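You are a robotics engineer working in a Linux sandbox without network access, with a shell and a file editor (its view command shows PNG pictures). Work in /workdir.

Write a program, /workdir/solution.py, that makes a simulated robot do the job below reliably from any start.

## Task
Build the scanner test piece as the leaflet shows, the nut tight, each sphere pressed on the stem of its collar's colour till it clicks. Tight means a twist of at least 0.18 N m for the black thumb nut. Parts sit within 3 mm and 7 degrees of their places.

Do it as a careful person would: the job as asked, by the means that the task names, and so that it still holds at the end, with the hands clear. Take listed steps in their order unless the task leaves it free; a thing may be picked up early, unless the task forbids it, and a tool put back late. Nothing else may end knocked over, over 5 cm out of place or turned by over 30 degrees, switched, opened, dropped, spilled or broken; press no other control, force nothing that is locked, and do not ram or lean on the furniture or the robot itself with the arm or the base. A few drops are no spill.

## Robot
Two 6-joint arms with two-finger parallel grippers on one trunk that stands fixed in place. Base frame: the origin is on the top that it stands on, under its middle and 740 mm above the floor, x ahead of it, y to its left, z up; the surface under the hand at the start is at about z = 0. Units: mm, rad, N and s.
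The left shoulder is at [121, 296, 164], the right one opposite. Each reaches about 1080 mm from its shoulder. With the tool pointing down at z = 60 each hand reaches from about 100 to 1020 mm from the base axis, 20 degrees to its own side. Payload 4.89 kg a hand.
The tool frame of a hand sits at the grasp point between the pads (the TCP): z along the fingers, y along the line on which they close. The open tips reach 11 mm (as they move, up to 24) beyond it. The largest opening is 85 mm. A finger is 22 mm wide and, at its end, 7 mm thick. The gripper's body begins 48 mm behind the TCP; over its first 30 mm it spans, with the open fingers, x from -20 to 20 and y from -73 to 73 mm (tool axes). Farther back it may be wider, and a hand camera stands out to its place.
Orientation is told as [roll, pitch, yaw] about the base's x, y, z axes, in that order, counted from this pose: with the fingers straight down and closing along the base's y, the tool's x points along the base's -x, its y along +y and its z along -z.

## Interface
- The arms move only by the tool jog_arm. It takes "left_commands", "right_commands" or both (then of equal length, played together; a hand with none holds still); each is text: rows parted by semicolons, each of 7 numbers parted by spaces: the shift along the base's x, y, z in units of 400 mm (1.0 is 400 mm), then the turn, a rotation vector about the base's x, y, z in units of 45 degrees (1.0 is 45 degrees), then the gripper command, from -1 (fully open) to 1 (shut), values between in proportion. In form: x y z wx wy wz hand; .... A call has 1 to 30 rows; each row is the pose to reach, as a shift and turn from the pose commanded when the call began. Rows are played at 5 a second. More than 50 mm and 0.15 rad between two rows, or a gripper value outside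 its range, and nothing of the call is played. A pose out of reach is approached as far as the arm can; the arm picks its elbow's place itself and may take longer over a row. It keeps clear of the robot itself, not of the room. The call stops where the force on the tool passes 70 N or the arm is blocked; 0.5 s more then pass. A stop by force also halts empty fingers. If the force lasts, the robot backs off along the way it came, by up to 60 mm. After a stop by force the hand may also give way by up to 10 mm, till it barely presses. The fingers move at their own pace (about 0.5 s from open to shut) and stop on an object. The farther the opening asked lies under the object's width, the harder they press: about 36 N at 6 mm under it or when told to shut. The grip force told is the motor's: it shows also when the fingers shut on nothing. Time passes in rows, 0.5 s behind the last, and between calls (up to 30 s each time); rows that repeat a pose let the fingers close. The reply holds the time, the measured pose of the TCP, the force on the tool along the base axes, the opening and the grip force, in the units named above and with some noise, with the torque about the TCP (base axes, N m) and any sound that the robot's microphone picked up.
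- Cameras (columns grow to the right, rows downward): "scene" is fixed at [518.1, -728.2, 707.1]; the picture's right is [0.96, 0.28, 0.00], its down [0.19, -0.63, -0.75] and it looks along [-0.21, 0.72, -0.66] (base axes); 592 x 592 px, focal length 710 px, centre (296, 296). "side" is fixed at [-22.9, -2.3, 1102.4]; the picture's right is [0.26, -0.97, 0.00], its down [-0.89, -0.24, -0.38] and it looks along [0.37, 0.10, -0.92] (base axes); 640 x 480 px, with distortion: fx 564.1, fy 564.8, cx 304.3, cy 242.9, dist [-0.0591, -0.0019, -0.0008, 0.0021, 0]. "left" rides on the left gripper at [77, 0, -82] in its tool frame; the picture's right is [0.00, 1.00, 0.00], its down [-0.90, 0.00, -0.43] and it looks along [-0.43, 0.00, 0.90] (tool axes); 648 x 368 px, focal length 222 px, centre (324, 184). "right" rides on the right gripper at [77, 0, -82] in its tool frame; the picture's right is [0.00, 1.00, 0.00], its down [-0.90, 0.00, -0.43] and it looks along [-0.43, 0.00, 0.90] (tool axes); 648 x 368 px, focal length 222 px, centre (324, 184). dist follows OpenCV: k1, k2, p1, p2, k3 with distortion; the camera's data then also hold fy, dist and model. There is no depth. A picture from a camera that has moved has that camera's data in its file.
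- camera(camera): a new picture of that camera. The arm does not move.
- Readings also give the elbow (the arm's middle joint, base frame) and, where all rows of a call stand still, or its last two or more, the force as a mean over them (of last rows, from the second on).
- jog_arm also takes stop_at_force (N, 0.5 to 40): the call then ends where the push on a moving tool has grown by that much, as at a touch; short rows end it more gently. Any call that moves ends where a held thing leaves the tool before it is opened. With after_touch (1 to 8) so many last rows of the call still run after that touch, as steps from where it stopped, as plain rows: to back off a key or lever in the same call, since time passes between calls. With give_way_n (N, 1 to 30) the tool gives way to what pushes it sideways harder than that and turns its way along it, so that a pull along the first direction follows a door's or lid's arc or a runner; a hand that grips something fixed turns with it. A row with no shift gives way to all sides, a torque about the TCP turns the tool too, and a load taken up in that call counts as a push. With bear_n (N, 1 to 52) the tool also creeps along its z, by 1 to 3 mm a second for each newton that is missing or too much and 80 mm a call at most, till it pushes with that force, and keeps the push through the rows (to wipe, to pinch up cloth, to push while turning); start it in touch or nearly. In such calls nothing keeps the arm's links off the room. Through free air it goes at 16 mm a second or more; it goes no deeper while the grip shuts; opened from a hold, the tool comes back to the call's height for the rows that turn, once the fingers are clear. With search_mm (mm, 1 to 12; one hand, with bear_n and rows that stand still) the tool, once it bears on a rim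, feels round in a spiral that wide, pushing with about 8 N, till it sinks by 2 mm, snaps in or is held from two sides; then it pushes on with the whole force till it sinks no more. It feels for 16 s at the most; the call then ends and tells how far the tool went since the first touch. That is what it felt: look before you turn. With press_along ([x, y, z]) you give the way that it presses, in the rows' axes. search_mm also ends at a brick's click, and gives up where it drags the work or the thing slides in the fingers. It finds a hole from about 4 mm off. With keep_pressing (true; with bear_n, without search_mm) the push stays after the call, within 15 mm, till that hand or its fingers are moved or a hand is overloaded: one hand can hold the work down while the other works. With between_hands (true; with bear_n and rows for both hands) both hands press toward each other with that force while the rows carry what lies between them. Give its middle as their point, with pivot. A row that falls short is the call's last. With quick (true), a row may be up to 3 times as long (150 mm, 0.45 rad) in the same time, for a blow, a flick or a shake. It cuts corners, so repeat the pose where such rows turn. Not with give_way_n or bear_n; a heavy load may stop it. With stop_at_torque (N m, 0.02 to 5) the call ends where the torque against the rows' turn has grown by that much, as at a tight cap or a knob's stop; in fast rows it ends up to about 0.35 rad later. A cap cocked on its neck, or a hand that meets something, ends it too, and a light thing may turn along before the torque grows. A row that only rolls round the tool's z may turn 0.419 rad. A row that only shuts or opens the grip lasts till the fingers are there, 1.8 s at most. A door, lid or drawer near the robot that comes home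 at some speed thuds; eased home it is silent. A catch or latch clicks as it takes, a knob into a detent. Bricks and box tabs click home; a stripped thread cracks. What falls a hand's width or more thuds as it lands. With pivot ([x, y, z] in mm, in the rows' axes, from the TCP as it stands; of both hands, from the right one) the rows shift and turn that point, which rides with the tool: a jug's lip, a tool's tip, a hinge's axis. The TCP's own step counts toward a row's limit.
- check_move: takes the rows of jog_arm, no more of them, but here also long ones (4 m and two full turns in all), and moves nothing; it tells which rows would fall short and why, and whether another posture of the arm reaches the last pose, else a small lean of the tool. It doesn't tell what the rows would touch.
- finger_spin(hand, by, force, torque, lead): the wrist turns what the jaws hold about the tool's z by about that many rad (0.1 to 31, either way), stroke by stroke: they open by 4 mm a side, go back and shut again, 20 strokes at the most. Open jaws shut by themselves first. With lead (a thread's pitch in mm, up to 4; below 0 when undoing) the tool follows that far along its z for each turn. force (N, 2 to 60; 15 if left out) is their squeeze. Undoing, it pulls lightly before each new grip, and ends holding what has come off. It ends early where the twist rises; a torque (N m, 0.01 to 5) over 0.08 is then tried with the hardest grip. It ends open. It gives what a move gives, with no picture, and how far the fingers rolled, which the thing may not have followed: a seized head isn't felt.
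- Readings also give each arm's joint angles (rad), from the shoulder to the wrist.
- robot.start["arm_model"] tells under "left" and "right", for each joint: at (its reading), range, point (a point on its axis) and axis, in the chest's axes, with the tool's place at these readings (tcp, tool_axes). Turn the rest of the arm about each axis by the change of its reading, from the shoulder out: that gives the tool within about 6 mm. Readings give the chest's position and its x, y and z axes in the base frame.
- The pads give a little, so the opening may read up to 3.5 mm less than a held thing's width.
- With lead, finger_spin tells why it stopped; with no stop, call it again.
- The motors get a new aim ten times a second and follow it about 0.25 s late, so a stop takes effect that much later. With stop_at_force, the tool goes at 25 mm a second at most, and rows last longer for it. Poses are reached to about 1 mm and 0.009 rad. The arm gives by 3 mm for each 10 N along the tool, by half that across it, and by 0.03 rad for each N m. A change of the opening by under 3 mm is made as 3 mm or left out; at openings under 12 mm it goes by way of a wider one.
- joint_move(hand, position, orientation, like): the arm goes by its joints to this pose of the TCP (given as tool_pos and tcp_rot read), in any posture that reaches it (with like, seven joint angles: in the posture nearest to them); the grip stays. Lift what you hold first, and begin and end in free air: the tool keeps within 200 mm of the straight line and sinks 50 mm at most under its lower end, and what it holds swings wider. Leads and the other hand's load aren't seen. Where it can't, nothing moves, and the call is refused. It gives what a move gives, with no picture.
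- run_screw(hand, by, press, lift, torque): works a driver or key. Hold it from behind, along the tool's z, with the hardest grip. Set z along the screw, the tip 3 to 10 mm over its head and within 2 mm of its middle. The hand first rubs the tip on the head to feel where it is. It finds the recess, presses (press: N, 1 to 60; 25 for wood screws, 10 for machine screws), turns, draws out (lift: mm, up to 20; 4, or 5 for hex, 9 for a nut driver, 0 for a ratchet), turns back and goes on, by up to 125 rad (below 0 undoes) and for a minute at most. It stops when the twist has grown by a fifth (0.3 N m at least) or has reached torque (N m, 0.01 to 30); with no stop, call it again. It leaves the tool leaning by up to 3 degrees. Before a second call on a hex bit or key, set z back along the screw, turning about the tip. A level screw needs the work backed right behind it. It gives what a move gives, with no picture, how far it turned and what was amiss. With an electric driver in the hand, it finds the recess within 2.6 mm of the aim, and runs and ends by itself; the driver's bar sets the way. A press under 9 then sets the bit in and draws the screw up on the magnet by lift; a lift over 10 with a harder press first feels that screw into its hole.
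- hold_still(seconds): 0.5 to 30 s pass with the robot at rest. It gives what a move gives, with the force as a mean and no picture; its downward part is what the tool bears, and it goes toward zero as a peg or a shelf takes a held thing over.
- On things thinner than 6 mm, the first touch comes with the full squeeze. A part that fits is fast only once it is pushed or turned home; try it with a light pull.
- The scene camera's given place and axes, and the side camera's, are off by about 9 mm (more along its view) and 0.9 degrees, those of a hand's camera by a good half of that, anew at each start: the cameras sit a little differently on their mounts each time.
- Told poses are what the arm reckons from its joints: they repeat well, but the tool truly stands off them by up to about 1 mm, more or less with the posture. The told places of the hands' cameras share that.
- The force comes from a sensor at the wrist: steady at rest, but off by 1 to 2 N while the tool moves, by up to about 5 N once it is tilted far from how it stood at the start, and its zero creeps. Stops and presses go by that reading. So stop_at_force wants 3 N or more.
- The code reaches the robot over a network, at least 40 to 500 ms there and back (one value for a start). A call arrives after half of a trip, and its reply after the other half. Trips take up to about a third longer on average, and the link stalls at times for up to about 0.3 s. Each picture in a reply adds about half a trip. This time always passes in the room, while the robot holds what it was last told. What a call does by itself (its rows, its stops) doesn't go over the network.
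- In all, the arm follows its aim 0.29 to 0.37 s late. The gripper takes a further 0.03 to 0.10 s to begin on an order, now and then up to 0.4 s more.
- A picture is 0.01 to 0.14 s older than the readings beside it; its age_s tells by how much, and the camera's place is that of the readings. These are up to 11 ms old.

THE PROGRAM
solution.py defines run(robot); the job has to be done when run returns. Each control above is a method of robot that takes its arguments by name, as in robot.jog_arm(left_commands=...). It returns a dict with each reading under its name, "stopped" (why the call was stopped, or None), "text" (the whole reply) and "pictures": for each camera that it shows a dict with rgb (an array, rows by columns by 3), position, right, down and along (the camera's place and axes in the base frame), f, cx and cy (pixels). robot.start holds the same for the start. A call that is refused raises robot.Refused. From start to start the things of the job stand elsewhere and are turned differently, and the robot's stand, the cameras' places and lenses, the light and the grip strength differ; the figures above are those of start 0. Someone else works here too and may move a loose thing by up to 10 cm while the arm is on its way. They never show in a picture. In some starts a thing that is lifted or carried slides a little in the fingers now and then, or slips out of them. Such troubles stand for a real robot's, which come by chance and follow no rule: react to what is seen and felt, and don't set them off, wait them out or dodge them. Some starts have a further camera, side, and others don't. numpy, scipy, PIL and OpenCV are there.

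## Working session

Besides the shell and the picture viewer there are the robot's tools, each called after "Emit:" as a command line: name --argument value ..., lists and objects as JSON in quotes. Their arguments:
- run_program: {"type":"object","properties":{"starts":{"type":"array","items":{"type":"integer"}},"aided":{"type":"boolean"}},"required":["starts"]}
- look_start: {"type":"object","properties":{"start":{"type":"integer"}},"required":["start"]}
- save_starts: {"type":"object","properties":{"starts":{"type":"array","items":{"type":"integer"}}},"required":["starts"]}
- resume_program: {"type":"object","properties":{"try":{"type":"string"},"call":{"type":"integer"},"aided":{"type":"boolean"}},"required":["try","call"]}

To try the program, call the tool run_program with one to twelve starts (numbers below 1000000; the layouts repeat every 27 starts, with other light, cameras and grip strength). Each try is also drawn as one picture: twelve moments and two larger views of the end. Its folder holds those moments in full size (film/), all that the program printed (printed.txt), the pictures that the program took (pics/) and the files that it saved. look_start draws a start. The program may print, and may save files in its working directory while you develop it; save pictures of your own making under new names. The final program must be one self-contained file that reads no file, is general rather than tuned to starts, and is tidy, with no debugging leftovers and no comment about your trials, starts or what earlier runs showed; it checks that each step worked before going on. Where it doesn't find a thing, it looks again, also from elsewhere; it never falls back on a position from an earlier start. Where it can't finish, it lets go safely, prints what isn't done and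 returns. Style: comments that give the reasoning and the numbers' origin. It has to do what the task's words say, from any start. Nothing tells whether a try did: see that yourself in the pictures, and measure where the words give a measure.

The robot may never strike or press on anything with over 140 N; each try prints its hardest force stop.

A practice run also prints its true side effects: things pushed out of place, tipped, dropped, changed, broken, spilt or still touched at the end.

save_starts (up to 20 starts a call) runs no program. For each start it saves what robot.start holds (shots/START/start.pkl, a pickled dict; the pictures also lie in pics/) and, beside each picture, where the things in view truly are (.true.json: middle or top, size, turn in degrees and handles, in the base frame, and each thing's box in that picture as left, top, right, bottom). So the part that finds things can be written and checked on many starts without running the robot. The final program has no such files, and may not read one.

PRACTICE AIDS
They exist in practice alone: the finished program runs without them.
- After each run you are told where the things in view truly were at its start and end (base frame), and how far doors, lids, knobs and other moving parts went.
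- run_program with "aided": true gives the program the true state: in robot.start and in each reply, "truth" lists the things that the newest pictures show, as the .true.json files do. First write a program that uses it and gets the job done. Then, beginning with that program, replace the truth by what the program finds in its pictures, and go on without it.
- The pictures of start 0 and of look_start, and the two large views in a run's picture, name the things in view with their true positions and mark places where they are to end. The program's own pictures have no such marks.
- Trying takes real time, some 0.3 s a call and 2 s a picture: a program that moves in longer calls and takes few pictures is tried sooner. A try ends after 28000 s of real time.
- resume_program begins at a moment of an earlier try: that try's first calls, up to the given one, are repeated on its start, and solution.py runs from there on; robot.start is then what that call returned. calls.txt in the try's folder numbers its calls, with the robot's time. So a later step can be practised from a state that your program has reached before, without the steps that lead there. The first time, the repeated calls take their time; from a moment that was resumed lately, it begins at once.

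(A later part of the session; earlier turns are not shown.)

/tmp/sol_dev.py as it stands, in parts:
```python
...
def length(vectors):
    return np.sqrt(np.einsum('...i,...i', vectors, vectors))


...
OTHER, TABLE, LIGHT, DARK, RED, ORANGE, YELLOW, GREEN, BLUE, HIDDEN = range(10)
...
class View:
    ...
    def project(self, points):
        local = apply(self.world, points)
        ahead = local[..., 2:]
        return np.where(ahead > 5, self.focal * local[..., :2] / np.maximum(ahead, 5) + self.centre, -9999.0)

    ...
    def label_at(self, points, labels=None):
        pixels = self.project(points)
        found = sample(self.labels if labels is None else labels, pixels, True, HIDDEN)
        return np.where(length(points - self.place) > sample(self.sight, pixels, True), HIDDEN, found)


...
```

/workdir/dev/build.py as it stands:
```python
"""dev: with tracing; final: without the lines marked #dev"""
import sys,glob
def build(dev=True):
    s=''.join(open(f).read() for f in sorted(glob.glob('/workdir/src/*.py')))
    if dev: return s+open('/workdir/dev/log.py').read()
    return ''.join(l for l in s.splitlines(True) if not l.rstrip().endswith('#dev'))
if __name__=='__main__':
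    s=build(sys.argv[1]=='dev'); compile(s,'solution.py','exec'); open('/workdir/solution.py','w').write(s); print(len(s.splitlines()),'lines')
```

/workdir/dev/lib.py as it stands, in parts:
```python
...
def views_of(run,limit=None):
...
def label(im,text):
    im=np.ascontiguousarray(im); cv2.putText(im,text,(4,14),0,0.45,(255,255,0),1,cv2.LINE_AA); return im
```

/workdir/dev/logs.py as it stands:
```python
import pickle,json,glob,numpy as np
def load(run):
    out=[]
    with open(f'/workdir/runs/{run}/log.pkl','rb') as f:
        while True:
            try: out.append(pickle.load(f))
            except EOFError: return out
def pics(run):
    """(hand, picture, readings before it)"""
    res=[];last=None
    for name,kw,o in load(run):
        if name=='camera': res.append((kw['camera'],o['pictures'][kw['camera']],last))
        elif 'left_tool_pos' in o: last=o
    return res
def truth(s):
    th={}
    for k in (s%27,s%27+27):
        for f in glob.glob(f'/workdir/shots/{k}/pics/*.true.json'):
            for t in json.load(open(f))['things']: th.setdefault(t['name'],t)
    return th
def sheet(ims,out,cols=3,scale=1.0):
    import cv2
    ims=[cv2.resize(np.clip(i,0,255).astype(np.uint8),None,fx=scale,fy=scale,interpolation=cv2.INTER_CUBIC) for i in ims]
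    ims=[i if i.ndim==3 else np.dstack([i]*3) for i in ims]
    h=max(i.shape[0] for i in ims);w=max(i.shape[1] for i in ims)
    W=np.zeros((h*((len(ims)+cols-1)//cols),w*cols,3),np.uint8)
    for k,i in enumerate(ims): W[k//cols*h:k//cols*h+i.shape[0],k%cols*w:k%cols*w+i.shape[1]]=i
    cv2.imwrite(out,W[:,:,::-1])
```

```bash
cd /workdir; for f in runs/030_*/trace.txt runs/029_*/trace.txt; do awk '/TRUE nut/{t=$NF} /inspect thumb nut/{l=$0} /way up/{ if (t!="") print t, $NF, l}' $f; done | awk '$8>0.38' | cut -c1-90 | sort -n
```

```text
0 0.66 116 217s inspect thumb nut 0.5 [234.7  30.9  32. ] tilt 18.7 [-1.01 -4.75 -2.2 ]
0 0.7 175 322s inspect thumb nut 0.53 [272.9  11.2  31.1] tilt 0.8 [ 0.   -0.42 -1.02]
0 0.71 133 248s inspect thumb nut 0.46 [230.7  -7.8  31.3] tilt 1.4 [-0.03 -0.56 -1.07]
0 0.71 139 262s inspect thumb nut 0.45 [ 307.7 -263.3   16.1] tilt 2.6 [-0.11  0.02 -0.1 ]
0 0.73 150 275s inspect thumb nut 0.51 [234.6 -48.9  31.5] tilt 6.1 [-2.15 -1.51 -1.28]
0 0.73 156 288s inspect thumb nut 0.49 [ 228.3 -145.8   31.5] tilt 1.0 [-1.21 -0.49 -1.63]
0 0.74 180 359s inspect thumb nut 0.54 [255.7 -54.3  31.2] tilt 1.5 [ 0.29 -0.73 -0.03]
0 0.75 121 236s inspect thumb nut 0.6 [251.7  55.8  30.9] tilt 2.0 [-1.04 -4.78  0.94]
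0 0.75 386 1143s inspect thumb nut 0.42 [345.6  35.4  33.9] tilt 48.6 [ 4.86 -0.3  -2.93]
0 0.77 253 533s inspect thumb nut 0.49 [277.5 -61.8  30.9] tilt 2.8 [ 2.12  1.35 -0.63]
0 0.79 269 556s inspect thumb nut 0.5 [207.7 -99.3  31.3] tilt 0.5 [-0.25  0.23 -1.53]
0 0.89 407 1195s inspect thumb nut 0.55 [268.3  37.1  31.1] tilt 22.1 [-8.39 -0.18 -2.89]
0 1.03 240 511s inspect thumb nut 0.46 [277.6 -61.7  30.5] tilt 2.3 [-0.72  1.11 -2.08]
36 0.76 138 266s inspect thumb nut 0.6 [241.5 169.9  11.8] tilt 37.2 [-0.07 -0.71 -2.52]
90 0.64 163 328s inspect thumb nut 0.58 [ 380.  -199.7   21.8] tilt 89.3 [-0.61 -0.05 -0.2
90 0.84 142 284s inspect thumb nut 0.41 [164.8  -3.9  36.7] tilt 89.5 [-12.77  -0.81   2.2
90 0.97 124 247s inspect thumb nut 0.39 [292.7 -38.5  37. ] tilt 91.0 [-4.69  0.61 -0.31]
90 1.16 218 463s inspect thumb nut 0.65 [ 358.1 -317.5   21.3] tilt 92.6 [-1.82  2.52 -2.7
180 0.23 199 418s inspect thumb nut 0.54 [ 360.3 -140.    30.4] tilt 176.6 [-1.08  1.07 -1
180 0.67 127 260s inspect thumb nut 0.55 [306.5 104.4  31.6] tilt 173.2 [ 0.45 -6.68 -2.48
180 0.76 125 246s inspect thumb nut 0.51 [346.5  28.5  31.4] tilt 177.8 [-10.06  -2.61   0
180 0.82 137 296s inspect thumb nut 0.44 [278.8  65.1  31.5] tilt 178.8 [ 1.69 -5.92 -2.84
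```

```bash
cd /workdir; rm -rf src_030; cp -r src src_030; python3 dev/build.py dev; df -h /workdir | tail -1; du -sh runs
```

```text
2056 lines
/dev/vda        252G   14G   69G  17% /
12G	runs
```

Emit:
run_program --starts '[133,134,135,136,137,138,139,140,141,142,143,144]'

```text
start 133: the program ran to its end; ended at 836 s after 354 calls; force stops 0; side effects: none; picture: runs/031_start133/film.png
truly, at the start (base frame, mm): test piece base middle [382.0, -44.0, 35.0], turned 97.0 degrees; red stem middle [346.0, 230.0, 35.0], turned 34.0 degrees; yellow stem middle [455.0, 312.0, 44.0], turned -93.0 degrees; green stem middle [446.0, 150.0, 53.0], turned -93.0 degrees; blue stem middle [452.0, 258.0, 62.0], turned -93.0 degrees; large step plate middle [392.0, -298.0, 13.0], turned 7.0 degrees; medium step plate middle [302.0, -239.0, 13.0], turned 8.0 degrees; small step plate middle [483.0, -236.0, 13.0], turned -60.0 degrees; gauge cone middle [480.0, -441.0, 30.0], turned -147.0 degrees; red collar sphere middle [411.0, 158.0, 20.0], turned -8.0 degrees; yellow collar sphere middle [276.0, 328.0, 22.0], turned -135.0 degrees; green collar sphere middle [399.0, 221.0, 24.0], turned -31.0 degrees; blue collar sphere middle [344.0, 158.0, 32.0], turned -65.0 degrees; black thumb nut middle [226.0, -252.0, 12.0], turned 97.0 degrees; sphere parts board middle [366.0, 236.0, 12.0], turned -93.0 degrees; test piece leaflet middle [626.0, -11.0, 133.0], turned -89.0 degrees
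truly, at the end (base frame, mm): test piece base middle [381.0, -45.0, 35.0], turned 96.0 degrees; red stem middle [424.0, 66.0, 50.0], turned 10.0 degrees; yellow stem middle [448.0, -143.0, 59.0], turned -146.0 degrees; green stem middle [315.0, 54.0, 68.0], turned -117.0 degrees; blue stem middle [339.0, -155.0, 77.0], turned -143.0 degrees; large step plate middle [385.0, -79.0, 28.0], turned 6.0 degrees; medium step plate middle [386.0, -79.0, 38.0], turned 97.0 degrees; small step plate middle [386.0, -79.0, 48.0], turned 7.0 degrees; gauge cone middle [376.0, 3.0, 45.0], turned -83.0 degrees; red collar sphere middle [424.0, 66.0, 86.0], turned 129.0 degrees; yellow collar sphere middle [448.0, -143.0, 107.0], turned 80.0 degrees; green collar sphere middle [315.0, 54.0, 127.0], turned 124.0 degrees; blue collar sphere middle [339.0, -155.0, 148.0], turned -28.0 degrees; black thumb nut middle [385.0, -79.0, 61.0], turned 160.0 degrees; gauge parts board middle [363.0, -328.0, 4.0], turned -90.0 degrees; sphere parts board middle [366.0, 236.0, 12.0], turned -93.0 degrees
Once more: the large step plate is no longer where it was.
Once more: the right arm was held up: stopped in row 7 (right hand): the held thing left the tool; the commanded pose is now the measured one.
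The medium step plate slipped out of the fingers.
The test piece is built.

start 134: the program ran to its end; ended at 879 s after 358 calls; force stops 0; side effects: none; picture: runs/031_start134/film.png
truly, at the start (base frame, mm): test piece base middle [337.0, -5.0, 35.0], turned 3.0 degrees; red stem middle [196.0, 346.0, 8.0], turned 81.0 degrees; yellow stem middle [452.0, 369.0, 44.0], turned -94.0 degrees; green stem middle [442.0, 207.0, 53.0], turned -94.0 degrees; blue stem middle [449.0, 315.0, 62.0], turned -94.0 degrees; large step plate middle [234.0, -263.0, 13.0], turned -172.0 degrees; medium step plate middle [432.0, -245.0, 13.0], turned 2.0 degrees; small step plate middle [343.0, -191.0, 13.0], turned 2.0 degrees; gauge cone middle [426.0, -359.0, 30.0], turned -84.0 degrees; red collar sphere middle [458.0, 99.0, 12.0], turned -85.0 degrees; yellow collar sphere middle [300.0, 293.0, 22.0], turned 32.0 degrees; green collar sphere middle [485.0, 269.0, 24.0], turned -93.0 degrees; blue collar sphere middle [314.0, 207.0, 32.0], turned 179.0 degrees; black thumb nut middle [373.0, -341.0, 17.0], turned -82.0 degrees; test piece leaflet middle [619.0, -12.0, 133.0], turned -92.0 degrees; gauge parts board middle [359.0, -276.0, 4.0], turned -86.0 degrees
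truly, at the end (base frame, mm): test piece base middle [336.0, -6.0, 35.0], turned 3.0 degrees; red stem middle [444.0, -55.0, 50.0], turned -24.0 degrees; yellow stem middle [234.0, -67.0, 59.0], turned -166.0 degrees; green stem middle [438.0, 55.0, 68.0], turned -105.0 degrees; blue stem middle [228.0, 43.0, 77.0], turned -150.0 degrees; large step plate middle [301.0, -8.0, 28.0], turned -87.0 degrees; medium step plate middle [301.0, -8.0, 38.0], turned 3.0 degrees; small step plate middle [301.0, -8.0, 48.0], turned 3.0 degrees; gauge cone middle [384.0, -3.0, 45.0], turned -36.0 degrees; red collar sphere middle [444.0, -55.0, 86.0], turned -54.0 degrees; yellow collar sphere middle [234.0, -67.0, 107.0], turned 2.0 degrees; green collar sphere middle [438.0, 55.0, 127.0], turned 78.0 degrees; blue collar sphere middle [228.0, 43.0, 148.0], turned 152.0 degrees; black thumb nut middle [301.0, -8.0, 61.0], turned -61.0 degrees; sphere parts board middle [362.0, 293.0, 12.0], turned -94.0 degrees; gauge parts board middle [359.0, -276.0, 4.0], turned -86.0 degrees
Once more: the red stem cannot be set in as it is held.
Once more: the red sphere had to be pushed into the open.
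The test piece is built.

start 135: the program ran to its end; ended at 728 s after 311 calls; force stops 0; side effects: none; picture: runs/031_start135/film.png
truly, at the start (base frame, mm): test piece base middle [286.0, 19.0, 35.0], turned 10.0 degrees; red stem middle [267.0, 398.0, 35.0], turned 37.0 degrees; yellow stem middle [449.0, 377.0, 44.0], turned -91.0 degrees; green stem middle [447.0, 215.0, 53.0], turned -91.0 degrees; blue stem middle [448.0, 323.0, 62.0], turned -91.0 degrees; large step plate middle [240.0, -266.0, 13.0], turned -6.0 degrees; medium step plate middle [438.0, -141.0, 13.0], turned 161.0 degrees; small step plate middle [268.0, -359.0, 11.0], turned -35.0 degrees; gauge cone middle [216.0, -196.0, 27.0], turned -38.0 degrees; red collar sphere middle [397.0, 288.0, 20.0], turned -129.0 degrees; yellow collar sphere middle [319.0, 316.0, 22.0], turned 143.0 degrees; green collar sphere middle [293.0, 190.0, 24.0], turned -57.0 degrees; blue collar sphere middle [358.0, 216.0, 32.0], turned -160.0 degrees; black thumb nut middle [398.0, -252.0, 17.0], turned 106.0 degrees; test piece leaflet middle [623.0, -72.0, 133.0], turned -94.0 degrees; sphere parts board middle [363.0, 297.0, 12.0], turned -91.0 degrees
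truly, at the end (base frame, mm): test piece base middle [286.0, 18.0, 35.0], turned 10.0 degrees; red stem middle [399.0, -17.0, 50.0], turned 38.0 degrees; yellow stem middle [192.0, -55.0, 59.0], turned -170.0 degrees; green stem middle [379.0, 92.0, 68.0], turned -110.0 degrees; blue stem middle [172.0, 53.0, 77.0], turned -155.0 degrees; large step plate middle [251.0, 12.0, 28.0], turned 10.0 degrees; medium step plate middle [251.0, 12.0, 38.0], turned -170.0 degrees; small step plate middle [251.0, 12.0, 48.0], turned -79.0 degrees; gauge cone middle [333.0, 27.0, 45.0], turned -90.0 degrees; red collar sphere middle [399.0, -17.0, 86.0], turned 70.0 degrees; yellow collar sphere middle [192.0, -55.0, 107.0], turned 31.0 degrees; green collar sphere middle [379.0, 92.0, 127.0], turned 128.0 degrees; blue collar sphere middle [172.0, 53.0, 148.0], turned -165.0 degrees; black thumb nut middle [251.0, 12.0, 61.0], turned 128.0 degrees; sphere parts board middle [363.0, 297.0, 12.0], turned -91.0 degrees; gauge parts board middle [356.0, -243.0, 4.0], turned -94.0 degrees
The test piece is built.

start 136: the program ran to its end; ended at 839 s after 332 calls; force stops 0; side effects: none; picture: runs/031_start136/film.png
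truly, at the start (base frame, mm): test piece base middle [325.0, 69.0, 35.0], turned -91.0 degrees; red stem middle [217.0, 445.0, 35.0], turned -166.0 degrees; yellow stem middle [399.0, 421.0, 44.0], turned -90.0 degrees; green stem middle [399.0, 259.0, 53.0], turned -90.0 degrees; blue stem middle [399.0, 367.0, 62.0], turned -90.0 degrees; large step plate middle [337.0, -288.0, 13.0], turned -174.0 degrees; medium step plate middle [234.0, -115.0, 13.0], turned 159.0 degrees; small step plate middle [450.0, -239.0, 11.0], turned 143.0 degrees; gauge cone middle [170.0, -277.0, 27.0], turned -87.0 degrees; red collar sphere middle [208.0, 285.0, 20.0], turned 128.0 degrees; yellow collar sphere middle [392.0, 537.0, 14.0], turned 136.0 degrees; green collar sphere middle [429.0, 325.0, 25.0], turned 179.0 degrees; blue collar sphere middle [265.0, 318.0, 32.0], turned 25.0 degrees; black thumb nut middle [433.0, -133.0, 17.0], turned -125.0 degrees; test piece leaflet middle [578.0, 47.0, 133.0], turned -91.0 degrees; sphere parts board middle [314.0, 340.0, 12.0], turned -90.0 degrees
truly, at the end (base frame, mm): test piece base middle [324.0, 69.0, 35.0], turned -90.0 degrees; red stem middle [268.0, -36.0, 50.0], turned 136.0 degrees; yellow stem middle [270.0, 174.0, 59.0], turned -135.0 degrees; green stem middle [379.0, -37.0, 68.0], turned -135.0 degrees; blue stem middle [380.0, 173.0, 77.0], turned -120.0 degrees; large step plate middle [325.0, 104.0, 28.0], turned -91.0 degrees; medium step plate middle [325.0, 104.0, 38.0], turned 179.0 degrees; small step plate middle [325.0, 104.0, 48.0], turned 179.0 degrees; gauge cone middle [324.0, 21.0, 45.0], turned 0.0 degrees; red collar sphere middle [268.0, -36.0, 86.0], turned 43.0 degrees; yellow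 collar sphere middle [270.0, 174.0, 107.0], turned -91.0 degrees; green collar sphere middle [379.0, -37.0, 127.0], turned 55.0 degrees; blue collar sphere middle [380.0, 173.0, 148.0], turned 55.0 degrees; black thumb nut middle [325.0, 104.0, 61.0], turned -121.0 degrees; sphere parts board middle [314.0, 340.0, 12.0], turned -90.0 degrees; gauge parts board middle [314.0, -220.0, 4.0], turned -90.0 degrees
The test piece is built.

start 137: the program ran to its end; ended at 767 s after 321 calls; force stops 0; side effects: none; picture: runs/031_start137/film.png
truly, at the start (base frame, mm): test piece base middle [292.0, 9.0, 35.0], turned -144.0 degrees; red stem middle [478.0, 415.0, 27.0], turned -104.0 degrees; yellow stem middle [449.0, 371.0, 44.0], turned -90.0 degrees; green stem middle [449.0, 209.0, 53.0], turned -90.0 degrees; blue stem middle [449.0, 317.0, 62.0], turned -90.0 degrees; large step plate middle [444.0, -229.0, 13.0], turned 48.0 degrees; medium step plate middle [453.0, -380.0, 13.0], turned 129.0 degrees; small step plate middle [360.0, -364.0, 13.0], turned 129.0 degrees; gauge cone middle [273.0, -282.0, 30.0], turned 37.0 degrees; red collar sphere middle [486.0, 265.0, 20.0], turned -138.0 degrees; yellow collar sphere middle [350.0, 180.0, 22.0], turned -174.0 degrees; green collar sphere middle [303.0, 422.0, 16.0], turned 84.0 degrees; blue collar sphere middle [303.0, 284.0, 32.0], turned 27.0 degrees; black thumb nut middle [227.0, -197.0, 12.0], turned 157.0 degrees; test piece leaflet middle [607.0, 3.0, 133.0], turned -90.0 degrees; sphere parts board middle [364.0, 290.0, 12.0], turned -90.0 degrees
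truly, at the end (base frame, mm): test piece base middle [292.0, 9.0, 35.0], turned -144.0 degrees; red stem middle [175.0, -9.0, 50.0], turned -173.0 degrees; yellow stem middle [344.0, 115.0, 59.0], turned -129.0 degrees; green stem middle [240.0, -98.0, 68.0], turned -129.0 degrees; blue stem middle [409.0, 27.0, 77.0], turned -128.0 degrees; large step plate middle [320.0, 30.0, 28.0], turned 126.0 degrees; medium step plate middle [320.0, 30.0, 38.0], turned -144.0 degrees; small step plate middle [320.0, 30.0, 48.0], turned -144.0 degrees; gauge cone middle [253.0, -20.0, 45.0], turned 89.0 degrees; red collar sphere middle [175.0, -9.0, 86.0], turned 33.0 degrees; yellow collar sphere middle [344.0, 115.0, 107.0], turned 62.0 degrees; green collar sphere middle [240.0, -98.0, 127.0], turned 61.0 degrees; blue collar sphere middle [409.0, 27.0, 148.0], turned 48.0 degrees; black thumb nut middle [320.0, 30.0, 61.0], turned 46.0 degrees; sphere parts board middle [364.0, 290.0, 12.0], turned -90.0 degrees; gauge parts board middle [364.0, -270.0, 4.0], turned -90.0 degrees
The test piece is built.

start 138: the program ran to its end; ended at 1089 s after 389 calls; force stops 0; side effects: none; picture: runs/031_start138/film.png
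truly, at the start (base frame, mm): test piece base middle [252.0, 30.0, 35.0], turned -25.0 degrees; red stem middle [227.0, 207.0, 35.0], turned -51.0 degrees; yellow stem middle [349.0, 371.0, 44.0], turned -90.0 degrees; green stem middle [349.0, 209.0, 53.0], turned -90.0 degrees; blue stem middle [349.0, 317.0, 62.0], turned -90.0 degrees; large step plate middle [255.0, -343.0, 13.0], turned -10.0 degrees; medium step plate middle [263.0, -232.0, 13.0], turned -112.0 degrees; small step plate middle [364.0, -360.0, 11.0], turned 60.0 degrees; gauge cone middle [181.0, -337.0, 30.0], turned 168.0 degrees; red collar sphere middle [147.0, 225.0, 20.0], turned 85.0 degrees; yellow collar sphere middle [517.0, 334.0, 14.0], turned -35.0 degrees; green collar sphere middle [280.0, 385.0, 24.0], turned -98.0 degrees; blue collar sphere middle [191.0, 536.0, 18.0], turned -4.0 degrees; black thumb nut middle [184.0, -150.0, 17.0], turned -134.0 degrees; test piece leaflet middle [526.0, -2.0, 133.0], turned -91.0 degrees; sphere parts board middle [264.0, 290.0, 12.0], turned -90.0 degrees
truly, at the end (base frame, mm): test piece base middle [251.0, 29.0, 35.0], turned -25.0 degrees; red stem middle [324.0, -64.0, 50.0], turned -76.0 degrees; yellow stem middle [133.0, 23.0, 59.0], turned -175.0 degrees; green stem middle [369.0, 36.0, 68.0], turned 22.0 degrees; blue stem middle [179.0, 123.0, 77.0], turned -144.0 degrees; large step plate middle [219.0, 44.0, 28.0], turned 155.0 degrees; medium step plate middle [219.0, 44.0, 38.0], turned -115.0 degrees; small step plate middle [219.0, 44.0, 48.0], turned 155.0 degrees; gauge cone middle [295.0, 10.0, 45.0], turned -141.0 degrees; red collar sphere middle [324.0, -64.0, 86.0], turned 52.0 degrees; yellow collar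 sphere middle [133.0, 23.0, 107.0], turned 173.0 degrees; green collar sphere middle [369.0, 36.0, 127.0], turned 77.0 degrees; blue collar sphere middle [179.0, 123.0, 148.0], turned 175.0 degrees; black thumb nut middle [219.0, 44.0, 61.0], turned -142.0 degrees; sphere parts board middle [264.0, 290.0, 12.0], turned -90.0 degrees; gauge parts board middle [235.0, -246.0, 4.0], turned -87.0 degrees
Once more: the green stem cannot be set in as it is held.
Once more: the blue sphere did not go on.
The test piece is built.

start 139: the program ran to its end; ended at 755 s after 318 calls; force stops 0; side effects: none; picture: runs/031_start139/film.png
truly, at the start (base frame, mm): test piece base middle [310.0, 94.0, 35.0], turned -28.0 degrees; red stem middle [290.0, 434.0, 35.0], turned 121.0 degrees; yellow stem middle [430.0, 488.0, 44.0], turned -86.0 degrees; green stem middle [440.0, 326.0, 53.0], turned -86.0 degrees; blue stem middle [433.0, 434.0, 62.0], turned -86.0 degrees; large step plate middle [293.0, -265.0, 13.0], turned -154.0 degrees; medium step plate middle [369.0, -274.0, 13.0], turned 15.0 degrees; small step plate middle [497.0, -218.0, 10.0], turned 160.0 degrees; gauge cone middle [353.0, -186.0, 30.0], turned -7.0 degrees; red collar sphere middle [418.0, 217.0, 12.0], turned -155.0 degrees; yellow collar sphere middle [474.0, 430.0, 22.0], turned -99.0 degrees; green collar sphere middle [401.0, 304.0, 24.0], turned 84.0 degrees; blue collar sphere middle [349.0, 474.0, 32.0], turned 100.0 degrees; black thumb nut middle [454.0, -293.0, 17.0], turned -78.0 degrees; test piece leaflet middle [615.0, 146.0, 133.0], turned -90.0 degrees; gauge parts board middle [355.0, -208.0, 4.0], turned -84.0 degrees
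truly, at the end (base frame, mm): test piece base middle [309.0, 94.0, 35.0], turned -28.0 degrees; red stem middle [376.0, -4.0, 50.0], turned 48.0 degrees; yellow stem middle [191.0, 94.0, 59.0], turned -160.0 degrees; green stem middle [428.0, 93.0, 68.0], turned -114.0 degrees; blue stem middle [243.0, 192.0, 77.0], turned -129.0 degrees; large step plate middle [278.0, 110.0, 28.0], turned -118.0 degrees; medium step plate middle [279.0, 110.0, 38.0], turned 62.0 degrees; small step plate middle [279.0, 110.0, 48.0], turned 152.0 degrees; gauge cone middle [352.0, 71.0, 45.0], turned 24.0 degrees; red collar sphere middle [376.0, -4.0, 86.0], turned -163.0 degrees; yellow collar sphere middle [191.0, 94.0, 107.0], turned 31.0 degrees; green collar sphere middle [428.0, 93.0, 127.0], turned 165.0 degrees; blue collar sphere middle [243.0, 192.0, 148.0], turned 87.0 degrees; black thumb nut middle [278.0, 110.0, 61.0], turned -44.0 degrees; sphere parts board middle [350.0, 402.0, 12.0], turned -86.0 degrees; gauge parts board middle [355.0, -208.0, 4.0], turned -84.0 degrees
The test piece is built.

start 140: the program ran to its end; ended at 936 s after 354 calls; force stops 0; side effects: none; picture: runs/031_start140/film.png
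truly, at the start (base frame, mm): test piece base middle [279.0, 6.0, 35.0], turned -8.0 degrees; red stem middle [220.0, 419.0, 7.0], turned 21.0 degrees; yellow stem middle [437.0, 364.0, 44.0], turned -87.0 degrees; green stem middle [444.0, 202.0, 53.0], turned -87.0 degrees; blue stem middle [440.0, 310.0, 62.0], turned -87.0 degrees; large step plate middle [504.0, -272.0, 10.0], turned -142.0 degrees; medium step plate middle [246.0, -397.0, 9.0], turned 100.0 degrees; small step plate middle [338.0, -141.0, 11.0], turned -76.0 degrees; gauge cone middle [294.0, -236.0, 30.0], turned 25.0 degrees; red collar sphere middle [408.0, 205.0, 20.0], turned 105.0 degrees; yellow collar sphere middle [339.0, 212.0, 22.0], turned -44.0 degrees; green collar sphere middle [245.0, 157.0, 23.0], turned -71.0 degrees; blue collar sphere middle [389.0, 319.0, 32.0], turned 18.0 degrees; black thumb nut middle [485.0, -365.0, 13.0], turned 151.0 degrees; test piece leaflet middle [608.0, 99.0, 133.0], turned -91.0 degrees; gauge parts board middle [355.0, -263.0, 4.0], turned -94.0 degrees
truly, at the end (base frame, mm): test piece base middle [278.0, 7.0, 35.0], turned -8.0 degrees; red stem middle [374.0, -63.0, 50.0], turned 6.0 degrees; yellow stem middle [167.0, -33.0, 59.0], turned -158.0 degrees; green stem middle [390.0, 46.0, 68.0], turned -111.0 degrees; blue stem middle [182.0, 77.0, 77.0], turned -141.0 degrees; large step plate middle [244.0, 12.0, 28.0], turned -99.0 degrees; medium step plate middle [243.0, 12.0, 38.0], turned 172.0 degrees; small step plate middle [244.0, 12.0, 48.0], turned -98.0 degrees; gauge cone middle [326.0, 0.0, 45.0], turned 62.0 degrees; red collar sphere middle [374.0, -63.0, 86.0], turned 37.0 degrees; yellow collar sphere middle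 [167.0, -33.0, 107.0], turned 68.0 degrees; green collar sphere middle [390.0, 46.0, 127.0], turned 165.0 degrees; blue collar sphere middle [182.0, 76.0, 148.0], turned 24.0 degrees; black thumb nut middle [243.0, 12.0, 61.0], turned -95.0 degrees; sphere parts board middle [356.0, 279.0, 12.0], turned -87.0 degrees; gauge parts board middle [355.0, -263.0, 4.0], turned -94.0 degrees
Once more: the red stem cannot be set in as it is held.
The test piece is built.

start 141: the program ran to its end; ended at 768 s after 327 calls; force stops 0; side effects: none; picture: runs/031_start141/film.png
truly, at the start (base frame, mm): test piece base middle [335.0, 109.0, 35.0], turned -112.0 degrees; red stem middle [434.0, 389.0, 35.0], turned -51.0 degrees; yellow stem middle [453.0, 474.0, 44.0], turned -94.0 degrees; green stem middle [441.0, 312.0, 53.0], turned -94.0 degrees; blue stem middle [449.0, 420.0, 62.0], turned -94.0 degrees; large step plate middle [466.0, -287.0, 12.0], turned -16.0 degrees; medium step plate middle [259.0, -161.0, 13.0], turned 82.0 degrees; small step plate middle [399.0, -102.0, 13.0], turned 115.0 degrees; gauge cone middle [349.0, -212.0, 30.0], turned 38.0 degrees; red collar sphere middle [329.0, 500.0, 20.0], turned -56.0 degrees; yellow collar sphere middle [276.0, 487.0, 22.0], turned 143.0 degrees; green collar sphere middle [400.0, 370.0, 24.0], turned -29.0 degrees; blue collar sphere middle [285.0, 338.0, 32.0], turned -109.0 degrees; black thumb nut middle [331.0, -121.0, 17.0], turned -138.0 degrees; sphere parts board middle [362.0, 399.0, 12.0], turned -94.0 degrees; test piece leaflet middle [628.0, 76.0, 133.0], turned -88.0 degrees
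truly, at the end (base frame, mm): test piece base middle [335.0, 109.0, 35.0], turned -112.0 degrees; red stem middle [244.0, 33.0, 50.0], turned -103.0 degrees; yellow stem middle [324.0, 227.0, 59.0], turned -132.0 degrees; green stem middle [346.0, -9.0, 68.0], turned -146.0 degrees; blue stem middle [426.0, 185.0, 77.0], turned -131.0 degrees; large step plate middle [348.0, 141.0, 28.0], turned 68.0 degrees; medium step plate middle [348.0, 141.0, 38.0], turned 68.0 degrees; small step plate middle [348.0, 141.0, 48.0], turned 158.0 degrees; gauge cone middle [317.0, 64.0, 45.0], turned 76.0 degrees; red collar sphere middle [244.0, 33.0, 86.0], turned -155.0 degrees; yellow collar sphere middle [324.0, 227.0, 107.0], turned 59.0 degrees; green collar sphere middle [346.0, -9.0, 127.0], turned 153.0 degrees; blue collar sphere middle [426.0, 185.0, 148.0], turned -71.0 degrees; black thumb nut middle [348.0, 141.0, 61.0], turned -144.0 degrees; sphere parts board middle [362.0, 399.0, 12.0], turned -94.0 degrees; gauge parts board middle [364.0, -170.0, 4.0], turned -90.0 degrees
Once more: the fingers missed the small step plate.
The test piece is built.

start 142: the program ran to its end; ended at 864 s after 329 calls; force stops 0; side effects: none; picture: runs/031_start142/film.png
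truly, at the start (base frame, mm): test piece base middle [344.0, 64.0, 35.0], turned -178.0 degrees; red stem middle [467.0, 211.0, 27.0], turned 1.0 degrees; yellow stem middle [449.0, 421.0, 44.0], turned -90.0 degrees; green stem middle [449.0, 259.0, 53.0], turned -90.0 degrees; blue stem middle [449.0, 367.0, 62.0], turned -90.0 degrees; large step plate middle [479.0, -300.0, 13.0], turned -114.0 degrees; medium step plate middle [342.0, -256.0, 13.0], turned 85.0 degrees; small step plate middle [330.0, -163.0, 13.0], turned -119.0 degrees; gauge cone middle [344.0, -322.0, 30.0], turned 85.0 degrees; red collar sphere middle [235.0, 212.0, 14.0], turned -106.0 degrees; yellow collar sphere middle [242.0, 477.0, 14.0], turned 40.0 degrees; green collar sphere middle [412.0, 246.0, 24.0], turned 17.0 degrees; blue collar sphere middle [324.0, 314.0, 32.0], turned -110.0 degrees; black thumb nut middle [277.0, -335.0, 13.0], turned -14.0 degrees; test piece leaflet middle [613.0, 11.0, 133.0], turned -89.0 degrees; sphere parts board middle [364.0, 340.0, 12.0], turned -90.0 degrees
truly, at the end (base frame, mm): test piece base middle [344.0, 64.0, 35.0], turned -179.0 degrees; red stem middle [237.0, 116.0, 50.0], turned -28.0 degrees; yellow stem middle [448.0, 121.0, 59.0], turned -134.0 degrees; green stem middle [240.0, 6.0, 68.0], turned -134.0 degrees; blue stem middle [450.0, 11.0, 77.0], turned -134.0 degrees; large step plate middle [379.0, 64.0, 28.0], turned -88.0 degrees; medium step plate middle [379.0, 65.0, 38.0], turned 92.0 degrees; small step plate middle [379.0, 64.0, 48.0], turned -88.0 degrees; gauge cone middle [296.0, 62.0, 45.0], turned 146.0 degrees; red collar sphere middle [237.0, 116.0, 86.0], turned 35.0 degrees; yellow collar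 sphere middle [448.0, 121.0, 107.0], turned 88.0 degrees; green collar sphere middle [240.0, 6.0, 127.0], turned 75.0 degrees; blue collar sphere middle [450.0, 11.0, 148.0], turned -124.0 degrees; black thumb nut middle [379.0, 64.0, 61.0], turned 89.0 degrees; sphere parts board middle [364.0, 340.0, 12.0], turned -90.0 degrees; gauge parts board middle [364.0, -209.0, 4.0], turned -87.0 degrees
The test piece is built.

start 143: the program ran to its end; ended at 792 s after 319 calls; force stops 0; side effects: none; picture: runs/031_start143/film.png
truly, at the start (base frame, mm): test piece base middle [221.0, 65.0, 35.0], turned -106.0 degrees; red stem middle [191.0, 252.0, 35.0], turned 78.0 degrees; yellow stem middle [399.0, 421.0, 44.0], turned -90.0 degrees; green stem middle [399.0, 259.0, 53.0], turned -90.0 degrees; blue stem middle [399.0, 367.0, 62.0], turned -90.0 degrees; large step plate middle [452.0, -325.0, 11.0], turned 179.0 degrees; medium step plate middle [218.0, -147.0, 13.0], turned 0.0 degrees; small step plate middle [416.0, -265.0, 13.0], turned -76.0 degrees; gauge cone middle [172.0, -249.0, 27.0], turned 34.0 degrees; red collar sphere middle [283.0, 335.0, 20.0], turned 90.0 degrees; yellow collar sphere middle [263.0, 279.0, 22.0], turned -42.0 degrees; green collar sphere middle [520.0, 449.0, 16.0], turned -147.0 degrees; blue collar sphere middle [218.0, 443.0, 32.0], turned 145.0 degrees; black thumb nut middle [179.0, -332.0, 13.0], turned -8.0 degrees; test piece leaflet middle [563.0, -36.0, 133.0], turned -90.0 degrees; gauge parts board middle [318.0, -228.0, 4.0], turned -92.0 degrees
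truly, at the end (base frame, mm): test piece base middle [221.0, 65.0, 35.0], turned -106.0 degrees; red stem middle [139.0, -20.0, 50.0], turned 2.0 degrees; yellow stem middle [198.0, 181.0, 59.0], turned -152.0 degrees; green stem middle [244.0, -51.0, 68.0], turned -136.0 degrees; blue stem middle [304.0, 150.0, 77.0], turned -136.0 degrees; large step plate middle [231.0, 99.0, 28.0], turned -106.0 degrees; medium step plate middle [231.0, 99.0, 38.0], turned -17.0 degrees; small step plate middle [231.0, 98.0, 48.0], turned -16.0 degrees; gauge cone middle [208.0, 19.0, 45.0], turned -27.0 degrees; red collar sphere middle [139.0, -20.0, 86.0], turned 44.0 degrees; yellow collar sphere middle [198.0, 181.0, 107.0], turned -116.0 degrees; green collar sphere middle [244.0, -51.0, 127.0], turned 145.0 degrees; blue collar sphere middle [304.0, 150.0, 148.0], turned -22.0 degrees; black thumb nut middle [231.0, 99.0, 61.0], turned -83.0 degrees; sphere parts board middle [314.0, 340.0, 12.0], turned -90.0 degrees; gauge parts board middle [318.0, -228.0, 4.0], turned -92.0 degrees
The test piece is built.

start 144: the program ran to its end; ended at 1069 s after 432 calls; force stops 0; side effects: none; picture: runs/031_start144/film.png
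truly, at the start (base frame, mm): test piece base middle [270.0, 84.0, 35.0], turned 164.0 degrees; red stem middle [306.0, 428.0, 35.0], turned -119.0 degrees; yellow stem middle [399.0, 421.0, 44.0], turned -90.0 degrees; green stem middle [399.0, 259.0, 53.0], turned -90.0 degrees; blue stem middle [399.0, 367.0, 62.0], turned -90.0 degrees; large step plate middle [352.0, -297.0, 13.0], turned -109.0 degrees; medium step plate middle [194.0, -304.0, 13.0], turned 13.0 degrees; small step plate middle [375.0, -136.0, 13.0], turned -134.0 degrees; gauge cone middle [196.0, -215.0, 30.0], turned -59.0 degrees; red collar sphere middle [535.0, 302.0, 12.0], turned 80.0 degrees; yellow collar sphere middle [383.0, 477.0, 14.0], turned 26.0 degrees; green collar sphere middle [347.0, 371.0, 24.0], turned -159.0 degrees; blue collar sphere middle [279.0, 271.0, 32.0], turned 8.0 degrees; black thumb nut middle [277.0, -345.0, 17.0], turned -135.0 degrees; test piece leaflet middle [569.0, 23.0, 133.0], turned -92.0 degrees; sphere parts board middle [314.0, 340.0, 12.0], turned -90.0 degrees
truly, at the end (base frame, mm): test piece base middle [269.0, 83.0, 35.0], turned 163.0 degrees; red stem middle [185.0, 166.0, 50.0], turned 164.0 degrees; yellow stem middle [386.0, 107.0, 59.0], turned -137.0 degrees; green stem middle [153.0, 61.0, 68.0], turned -137.0 degrees; blue stem middle [355.0, 1.0, 77.0], turned -137.0 degrees; large step plate middle [303.0, 73.0, 28.0], turned -17.0 degrees; medium step plate middle [303.0, 74.0, 38.0], turned 74.0 degrees; small step plate middle [303.0, 74.0, 48.0], turned -107.0 degrees; gauge cone middle [223.0, 97.0, 45.0], turned -16.0 degrees; red collar sphere middle [185.0, 166.0, 86.0], turned -143.0 degrees; yellow collar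 sphere middle [386.0, 107.0, 107.0], turned 76.0 degrees; green collar sphere middle [153.0, 61.0, 127.0], turned 61.0 degrees; blue collar sphere middle [355.0, 1.0, 148.0], turned 22.0 degrees; black thumb nut middle [303.0, 74.0, 61.0], turned -3.0 degrees; sphere parts board middle [314.0, 340.0, 12.0], turned -90.0 degrees; gauge parts board middle [307.0, -255.0, 4.0], turned -86.0 degrees
Once more: the blue sphere did not go on.
The test piece is built.
```

```bash
cd /workdir; python3 dev/sum.py 031_start138 031_start144 | cut -c1-160; sed -n '/inspect blue sphere/,$p' runs/031_start138/trace.txt | grep -v "base_in\|recognise" | sed -n '/hold blue sphere/,$p' | cut -c1-170 | head -30
```

```text
== 031_start138
   98 252s lower 7 [ 0.03 -0.33  1.1 ] [-0.2 -0.   0.5] small step plate
   150 515s lower 7 [-0.09 -0.95  0.3 ] [ 0.3 -0.9  0.5] cone
   203 639s TROUBLE the green stem cannot be set in as it is held
   207 654s aside green stem [ 299.7 -239.8   80.2] tilt 0.3 [-0.37  0.3  27.41]
   216 674s inspect green stem 0.59 [ 302.7 -244.1   53.2] tilt 0.7 [  3.07  -4.33 -26.95]
   287 839s stem False 0.6 [ 0.69 -0.6  -0.03]
   330 941s stem False 0.65 [ 0.1   0.73 -0.09]
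   336 952s lower 7 [-0.21  0.05  7.06] [0.1 0.2 1.4] blue sphere
   338 955s lower 9 [0.89 0.15 7.26] [-0.3  0.2  1.6] blue sphere
   340 974s search [0.69 0.95 6.76] [ 0.1 -0.3  8.8]
   345 981s lower 7 [0.89 0.95 6.96] [-0.6  0.6  1. ] blue sphere
   347 984s lower 9 [0.79 0.95 6.86] [-0.4  0.8  0.8] blue sphere
   349 987s TROUBLE the blue sphere did not go on
   354 1006s aside blue sphere [ 319.8 -219.8   26.2] tilt 64.4 [-0.13  0.15 -0.1 ]
== 031_start144
   38 59s recognise large step plate [0.37 0.44 0.41 0.14 0.15 0.37 0.26 0.13] False
   38 59s recognise blue sphere [0.25] False
   57 130s recognise large step plate [0.15 0.14 0.14 0.12 0.15 0.08 0.12] False
   60 140s recognise large step plate [0.11 0.15 0.14 0.12 0.08 0.1  0.18] False
   62 148s recognise large step plate [0.07 0.12 0.15 0.05 0.14 0.12 0.08] False
   64 154s recognise large step plate [0.05 0.12 0.16 0.14 0.05 0.12 0.1 ] False
   66 160s recognise large step plate [0.12 0.05 0.16 0.1  0.14 0.04] False
   68 168s recognise large step plate [0.12 0.05 0.1  0.04 0.19 0.14] False
   70 174s recognise large step plate [0.12 0.06 0.05 0.1  0.19 0.14 0.16] False
   72 180s recognise large step plate [0.12 0.24 0.06 0.05 0.1  0.24 0.19] False
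   74 187s recognise large step plate [0.24 0.11 0.05 0.24 0.19 0.14 0.05] False
   76 194s recognise large step plate [0.18 0.24 0.11 0.12 0.21 0.24 0.14] False
   78 201s recognise large step plate [0.18 0.24 0.11 0.12 0.21 0.24 0.14] False
   80 210s recognise large step plate [0.11 0.18 0.24 0.11 0.12 0.21 0.24] False
   ... 21 more
321 918s hold blue sphere left True 4.92 pitch 75 across 3.0 depth 8.0 open 54 lean 19
324 926s pregrasp blue sphere 0.66 [-0.23  0.09  0.03] 1.75
326 930s shows blue sphere 0.56 [ 0.05  0.02 -0.18]
327 933s shut 39.6 [ 0.29 -0.13  0.23] [-0.4 -0.1  0.3]
330 941s in hand blue sphere 0.57 [-0.19 -0.1   0.42] [-0.28  0.55  0.93] [0.56 0.57]
330 941s stem False 0.65 [ 0.1   0.73 -0.09]
332 946s lower 5 [-0.01  0.15  7.16] [0.6 0.3 1. ]
334 948s lower 5 [-0.11  0.15  7.16] [0.3 0.8 1.2]
336 952s lower 7 [-0.21  0.05  7.06] [0.1 0.2 1.4]
338 955s lower 9 [0.89 0.15 7.26] [-0.3  0.2  1.6]
340 974s search [0.69 0.95 6.76] [ 0.1 -0.3  8.8]
341 975s lower 5 [1.09 0.95 6.76] [0.4 0.6 1. ]
343 978s lower 5 [0.89 0.95 7.06] [0.1 0.5 0.7]
345 981s lower 7 [0.89 0.95 6.96] [-0.6  0.6  1. ]
347 984s lower 9 [0.79 0.95 6.86] [-0.4  0.8  0.8]
349 987s TROUBLE the blue sphere did not go on
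351 994s hold blue sphere right True 2.86 pitch 30 across 0.0 depth 10.0 open 54 lean 34
354 1006s aside blue sphere [ 319.8 -219.8   26.2] tilt 64.4 [-0.13  0.15 -0.1 ]
363 1026s inspect blue sphere 0.55 [ 319.4 -219.1   26.6] tilt 63.8 [-0.41  0.76  0.38]
363 1026s hold blue sphere right True 2.72 pitch 30 across 0.0 depth 10.0 open 54 lean 34
366 1032s pregrasp blue sphere 0.58 [ 0.04 -0.09 -0.14] 0.47
368 1036s shows blue sphere 0.56 [-0.32  0.16  0.07]
369 1039s shut 39.6 [-0.3 -0.6  0.4] [ 0.  -0.2  0.4]
373 1051s in hand blue sphere 0.51 [ 0.12 -0.19  0.14] [ 0.16  0.41 -0.09] [0.51 0.51]
373 1051s stem True 0.61 [-0.14 -0.41 -0.01]
375 1056s lower 5 [ 0.05 -0.13  1.64] [-0.2  0.3  2.1]
376 1059s press 16 [180.3 117.  164.1] [-0.8 -0.5 17.4] 0
377 1061s heard: snap
377 1061s press 24 [180.4 116.7 163.2] [-1.2 -0.1 22.2] 1
381 1067s set blue sphere 1 0.51 [ 0.04 -0.19  0.5 ] 0.25
```

```bash
cd /workdir; sed -n '/^19[0-9] .*green stem/,/^216 /p' runs/031_start138/trace.txt | cut -c1-170 | head -20; grep -E "large step plate" runs/031_start144/trace.txt | cut -c1-150 | tail -12; cat > dev/t37.py <<'E'
from lib import *
L=load('031_start138')
for k in range(204,209): print(k,L[k][0],{a:(b if not isinstance(b,str) else b.count(';')+1) for a,b in L[k][1].items()},L[k][2].get('stopped'),L[k][2].get('left_tool_pos'),L[k][2].get('left_contact_force'))
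del L
arms,V=views_of('031_start144',24)
t=np.array([352,-297,18.]); ims=[]
for k,v in enumerate(V):
    u,w=v.project(t)
    if 0<u<648 and 0<w<368 and v.label_at(t)!=HIDDEN:
        im=np.pad(v.rgb,((60,60),(60,60),(0,0)))[int(w)+10:int(w)+110,int(u)+10:int(u)+110]
        ims.append(label(cv2.resize(im,None,fx=3,fy=3,interpolation=cv2.INTER_CUBIC),f'{k} {length(v.place-t):.0f}'))
ims=ims[:10]
while len(ims)%5: ims.append(ims[0]*0)
cv2.imwrite('/workdir/v/a.png',np.vstack([np.hstack(ims[i:i+5]) for i in range(0,len(ims),5)])[...,::-1])
E
cd dev; python3 t37.py
```

```text
196 622s inspect green stem 0.63 [348.8 209.1  52.8] tilt 0.2 [-0.25  0.19 -1.05]
196 622s hold green stem left True 1.61 pitch -0 across 0.0 depth 14.0 open 29 lean 0
198 628s pregrasp green stem 0.49 [-0.06 -0.22  0.08] 0.25
200 631s shows green stem 0.48 [-0.16  0.05  0.01]
201 634s shut 14.8 [0.03 0.1  0.08] [ 0.2 -0.1  1.2]
203 639s TROUBLE the green stem cannot be set in as it is held
205 646s hold green stem right True 1.79 pitch -0 across 0.0 depth 14.0 open 29 lean 0
207 654s aside green stem [ 299.7 -239.8   80.2] tilt 0.3 [-0.37  0.3  27.41]
216 674s inspect green stem 0.59 [ 302.7 -244.1   53.2] tilt 0.7 [  3.07  -4.33 -26.95]
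100 276s recognise large step plate [0.34 0.26 0.16 0.2  0.2  0.2  0.29] [411.6 322.5   9. ] tilt 3.5
104 287s inspect large step plate 0.42 [418.4 321.4   0.8] tilt 12.2 [ 6.78 -1.05 -8.26]
104 287s recognise large step plate [0.16 0.15 0.2  0.26 0.2  0.12 0.1 ] False
106 295s recognise large step plate [0.16 0.15 0.2  0.26 0.2  0.12 0.15] False
108 304s recognise large step plate [0.15 0.14 0.11 0.26 0.2  0.12 0.1 ] False
110 311s recognise large step plate [0.16 0.15 0.11 0.26 0.2  0.14 0.19] False
112 319s recognise large step plate [0.16 0.15 0.11 0.26 0.2  0.14 0.17] False
115 332s hold large step plate right True 3.87 pitch -0 across -3.0 depth 5.0 open 70 lean 2
117 335s pregrasp large step plate 0.43 [ 0.31  0.03 -0.04] 0.71
119 338s shows large step plate 0.41 [ 0.01 -0.04 -0.05]
123 346s in hand large step plate 0.65 [ 0.09 -0.2  -0.86] [ 0.2  -2.66 -0.14] [0.65 0.61]
129 358s set large step plate 1 0.65 [ 0.51 -0.12  1.95] 0.29
204 jog_arm {'left_commands': 21} None [352.4, 414.5, 283.6] [0.0, -0.3, -0.8]
205 jog_arm {'left_commands': 4} None [339.4, 430.6, 299.8] [-0.1, -0.8, -0.5]
206 jog_arm {'left_commands': 20} None [299.2, -239.5, 122.3] [0.0, 0.0, -0.2]
207 jog_arm {'left_commands': 13, 'stop_at_force': 4} stopped in row 5 (left hand): the force on the tool changed by as much as was asked; the commanded pose now lies on the row's line, as far along as the tool got [299.6, -239.6, 114.9] [-0.7, -0.8, 0.5]
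208 jog_arm {'left_commands': 1} None [299.6, -239.6, 114.9] [-0.9, -0.8, 0.4]
```

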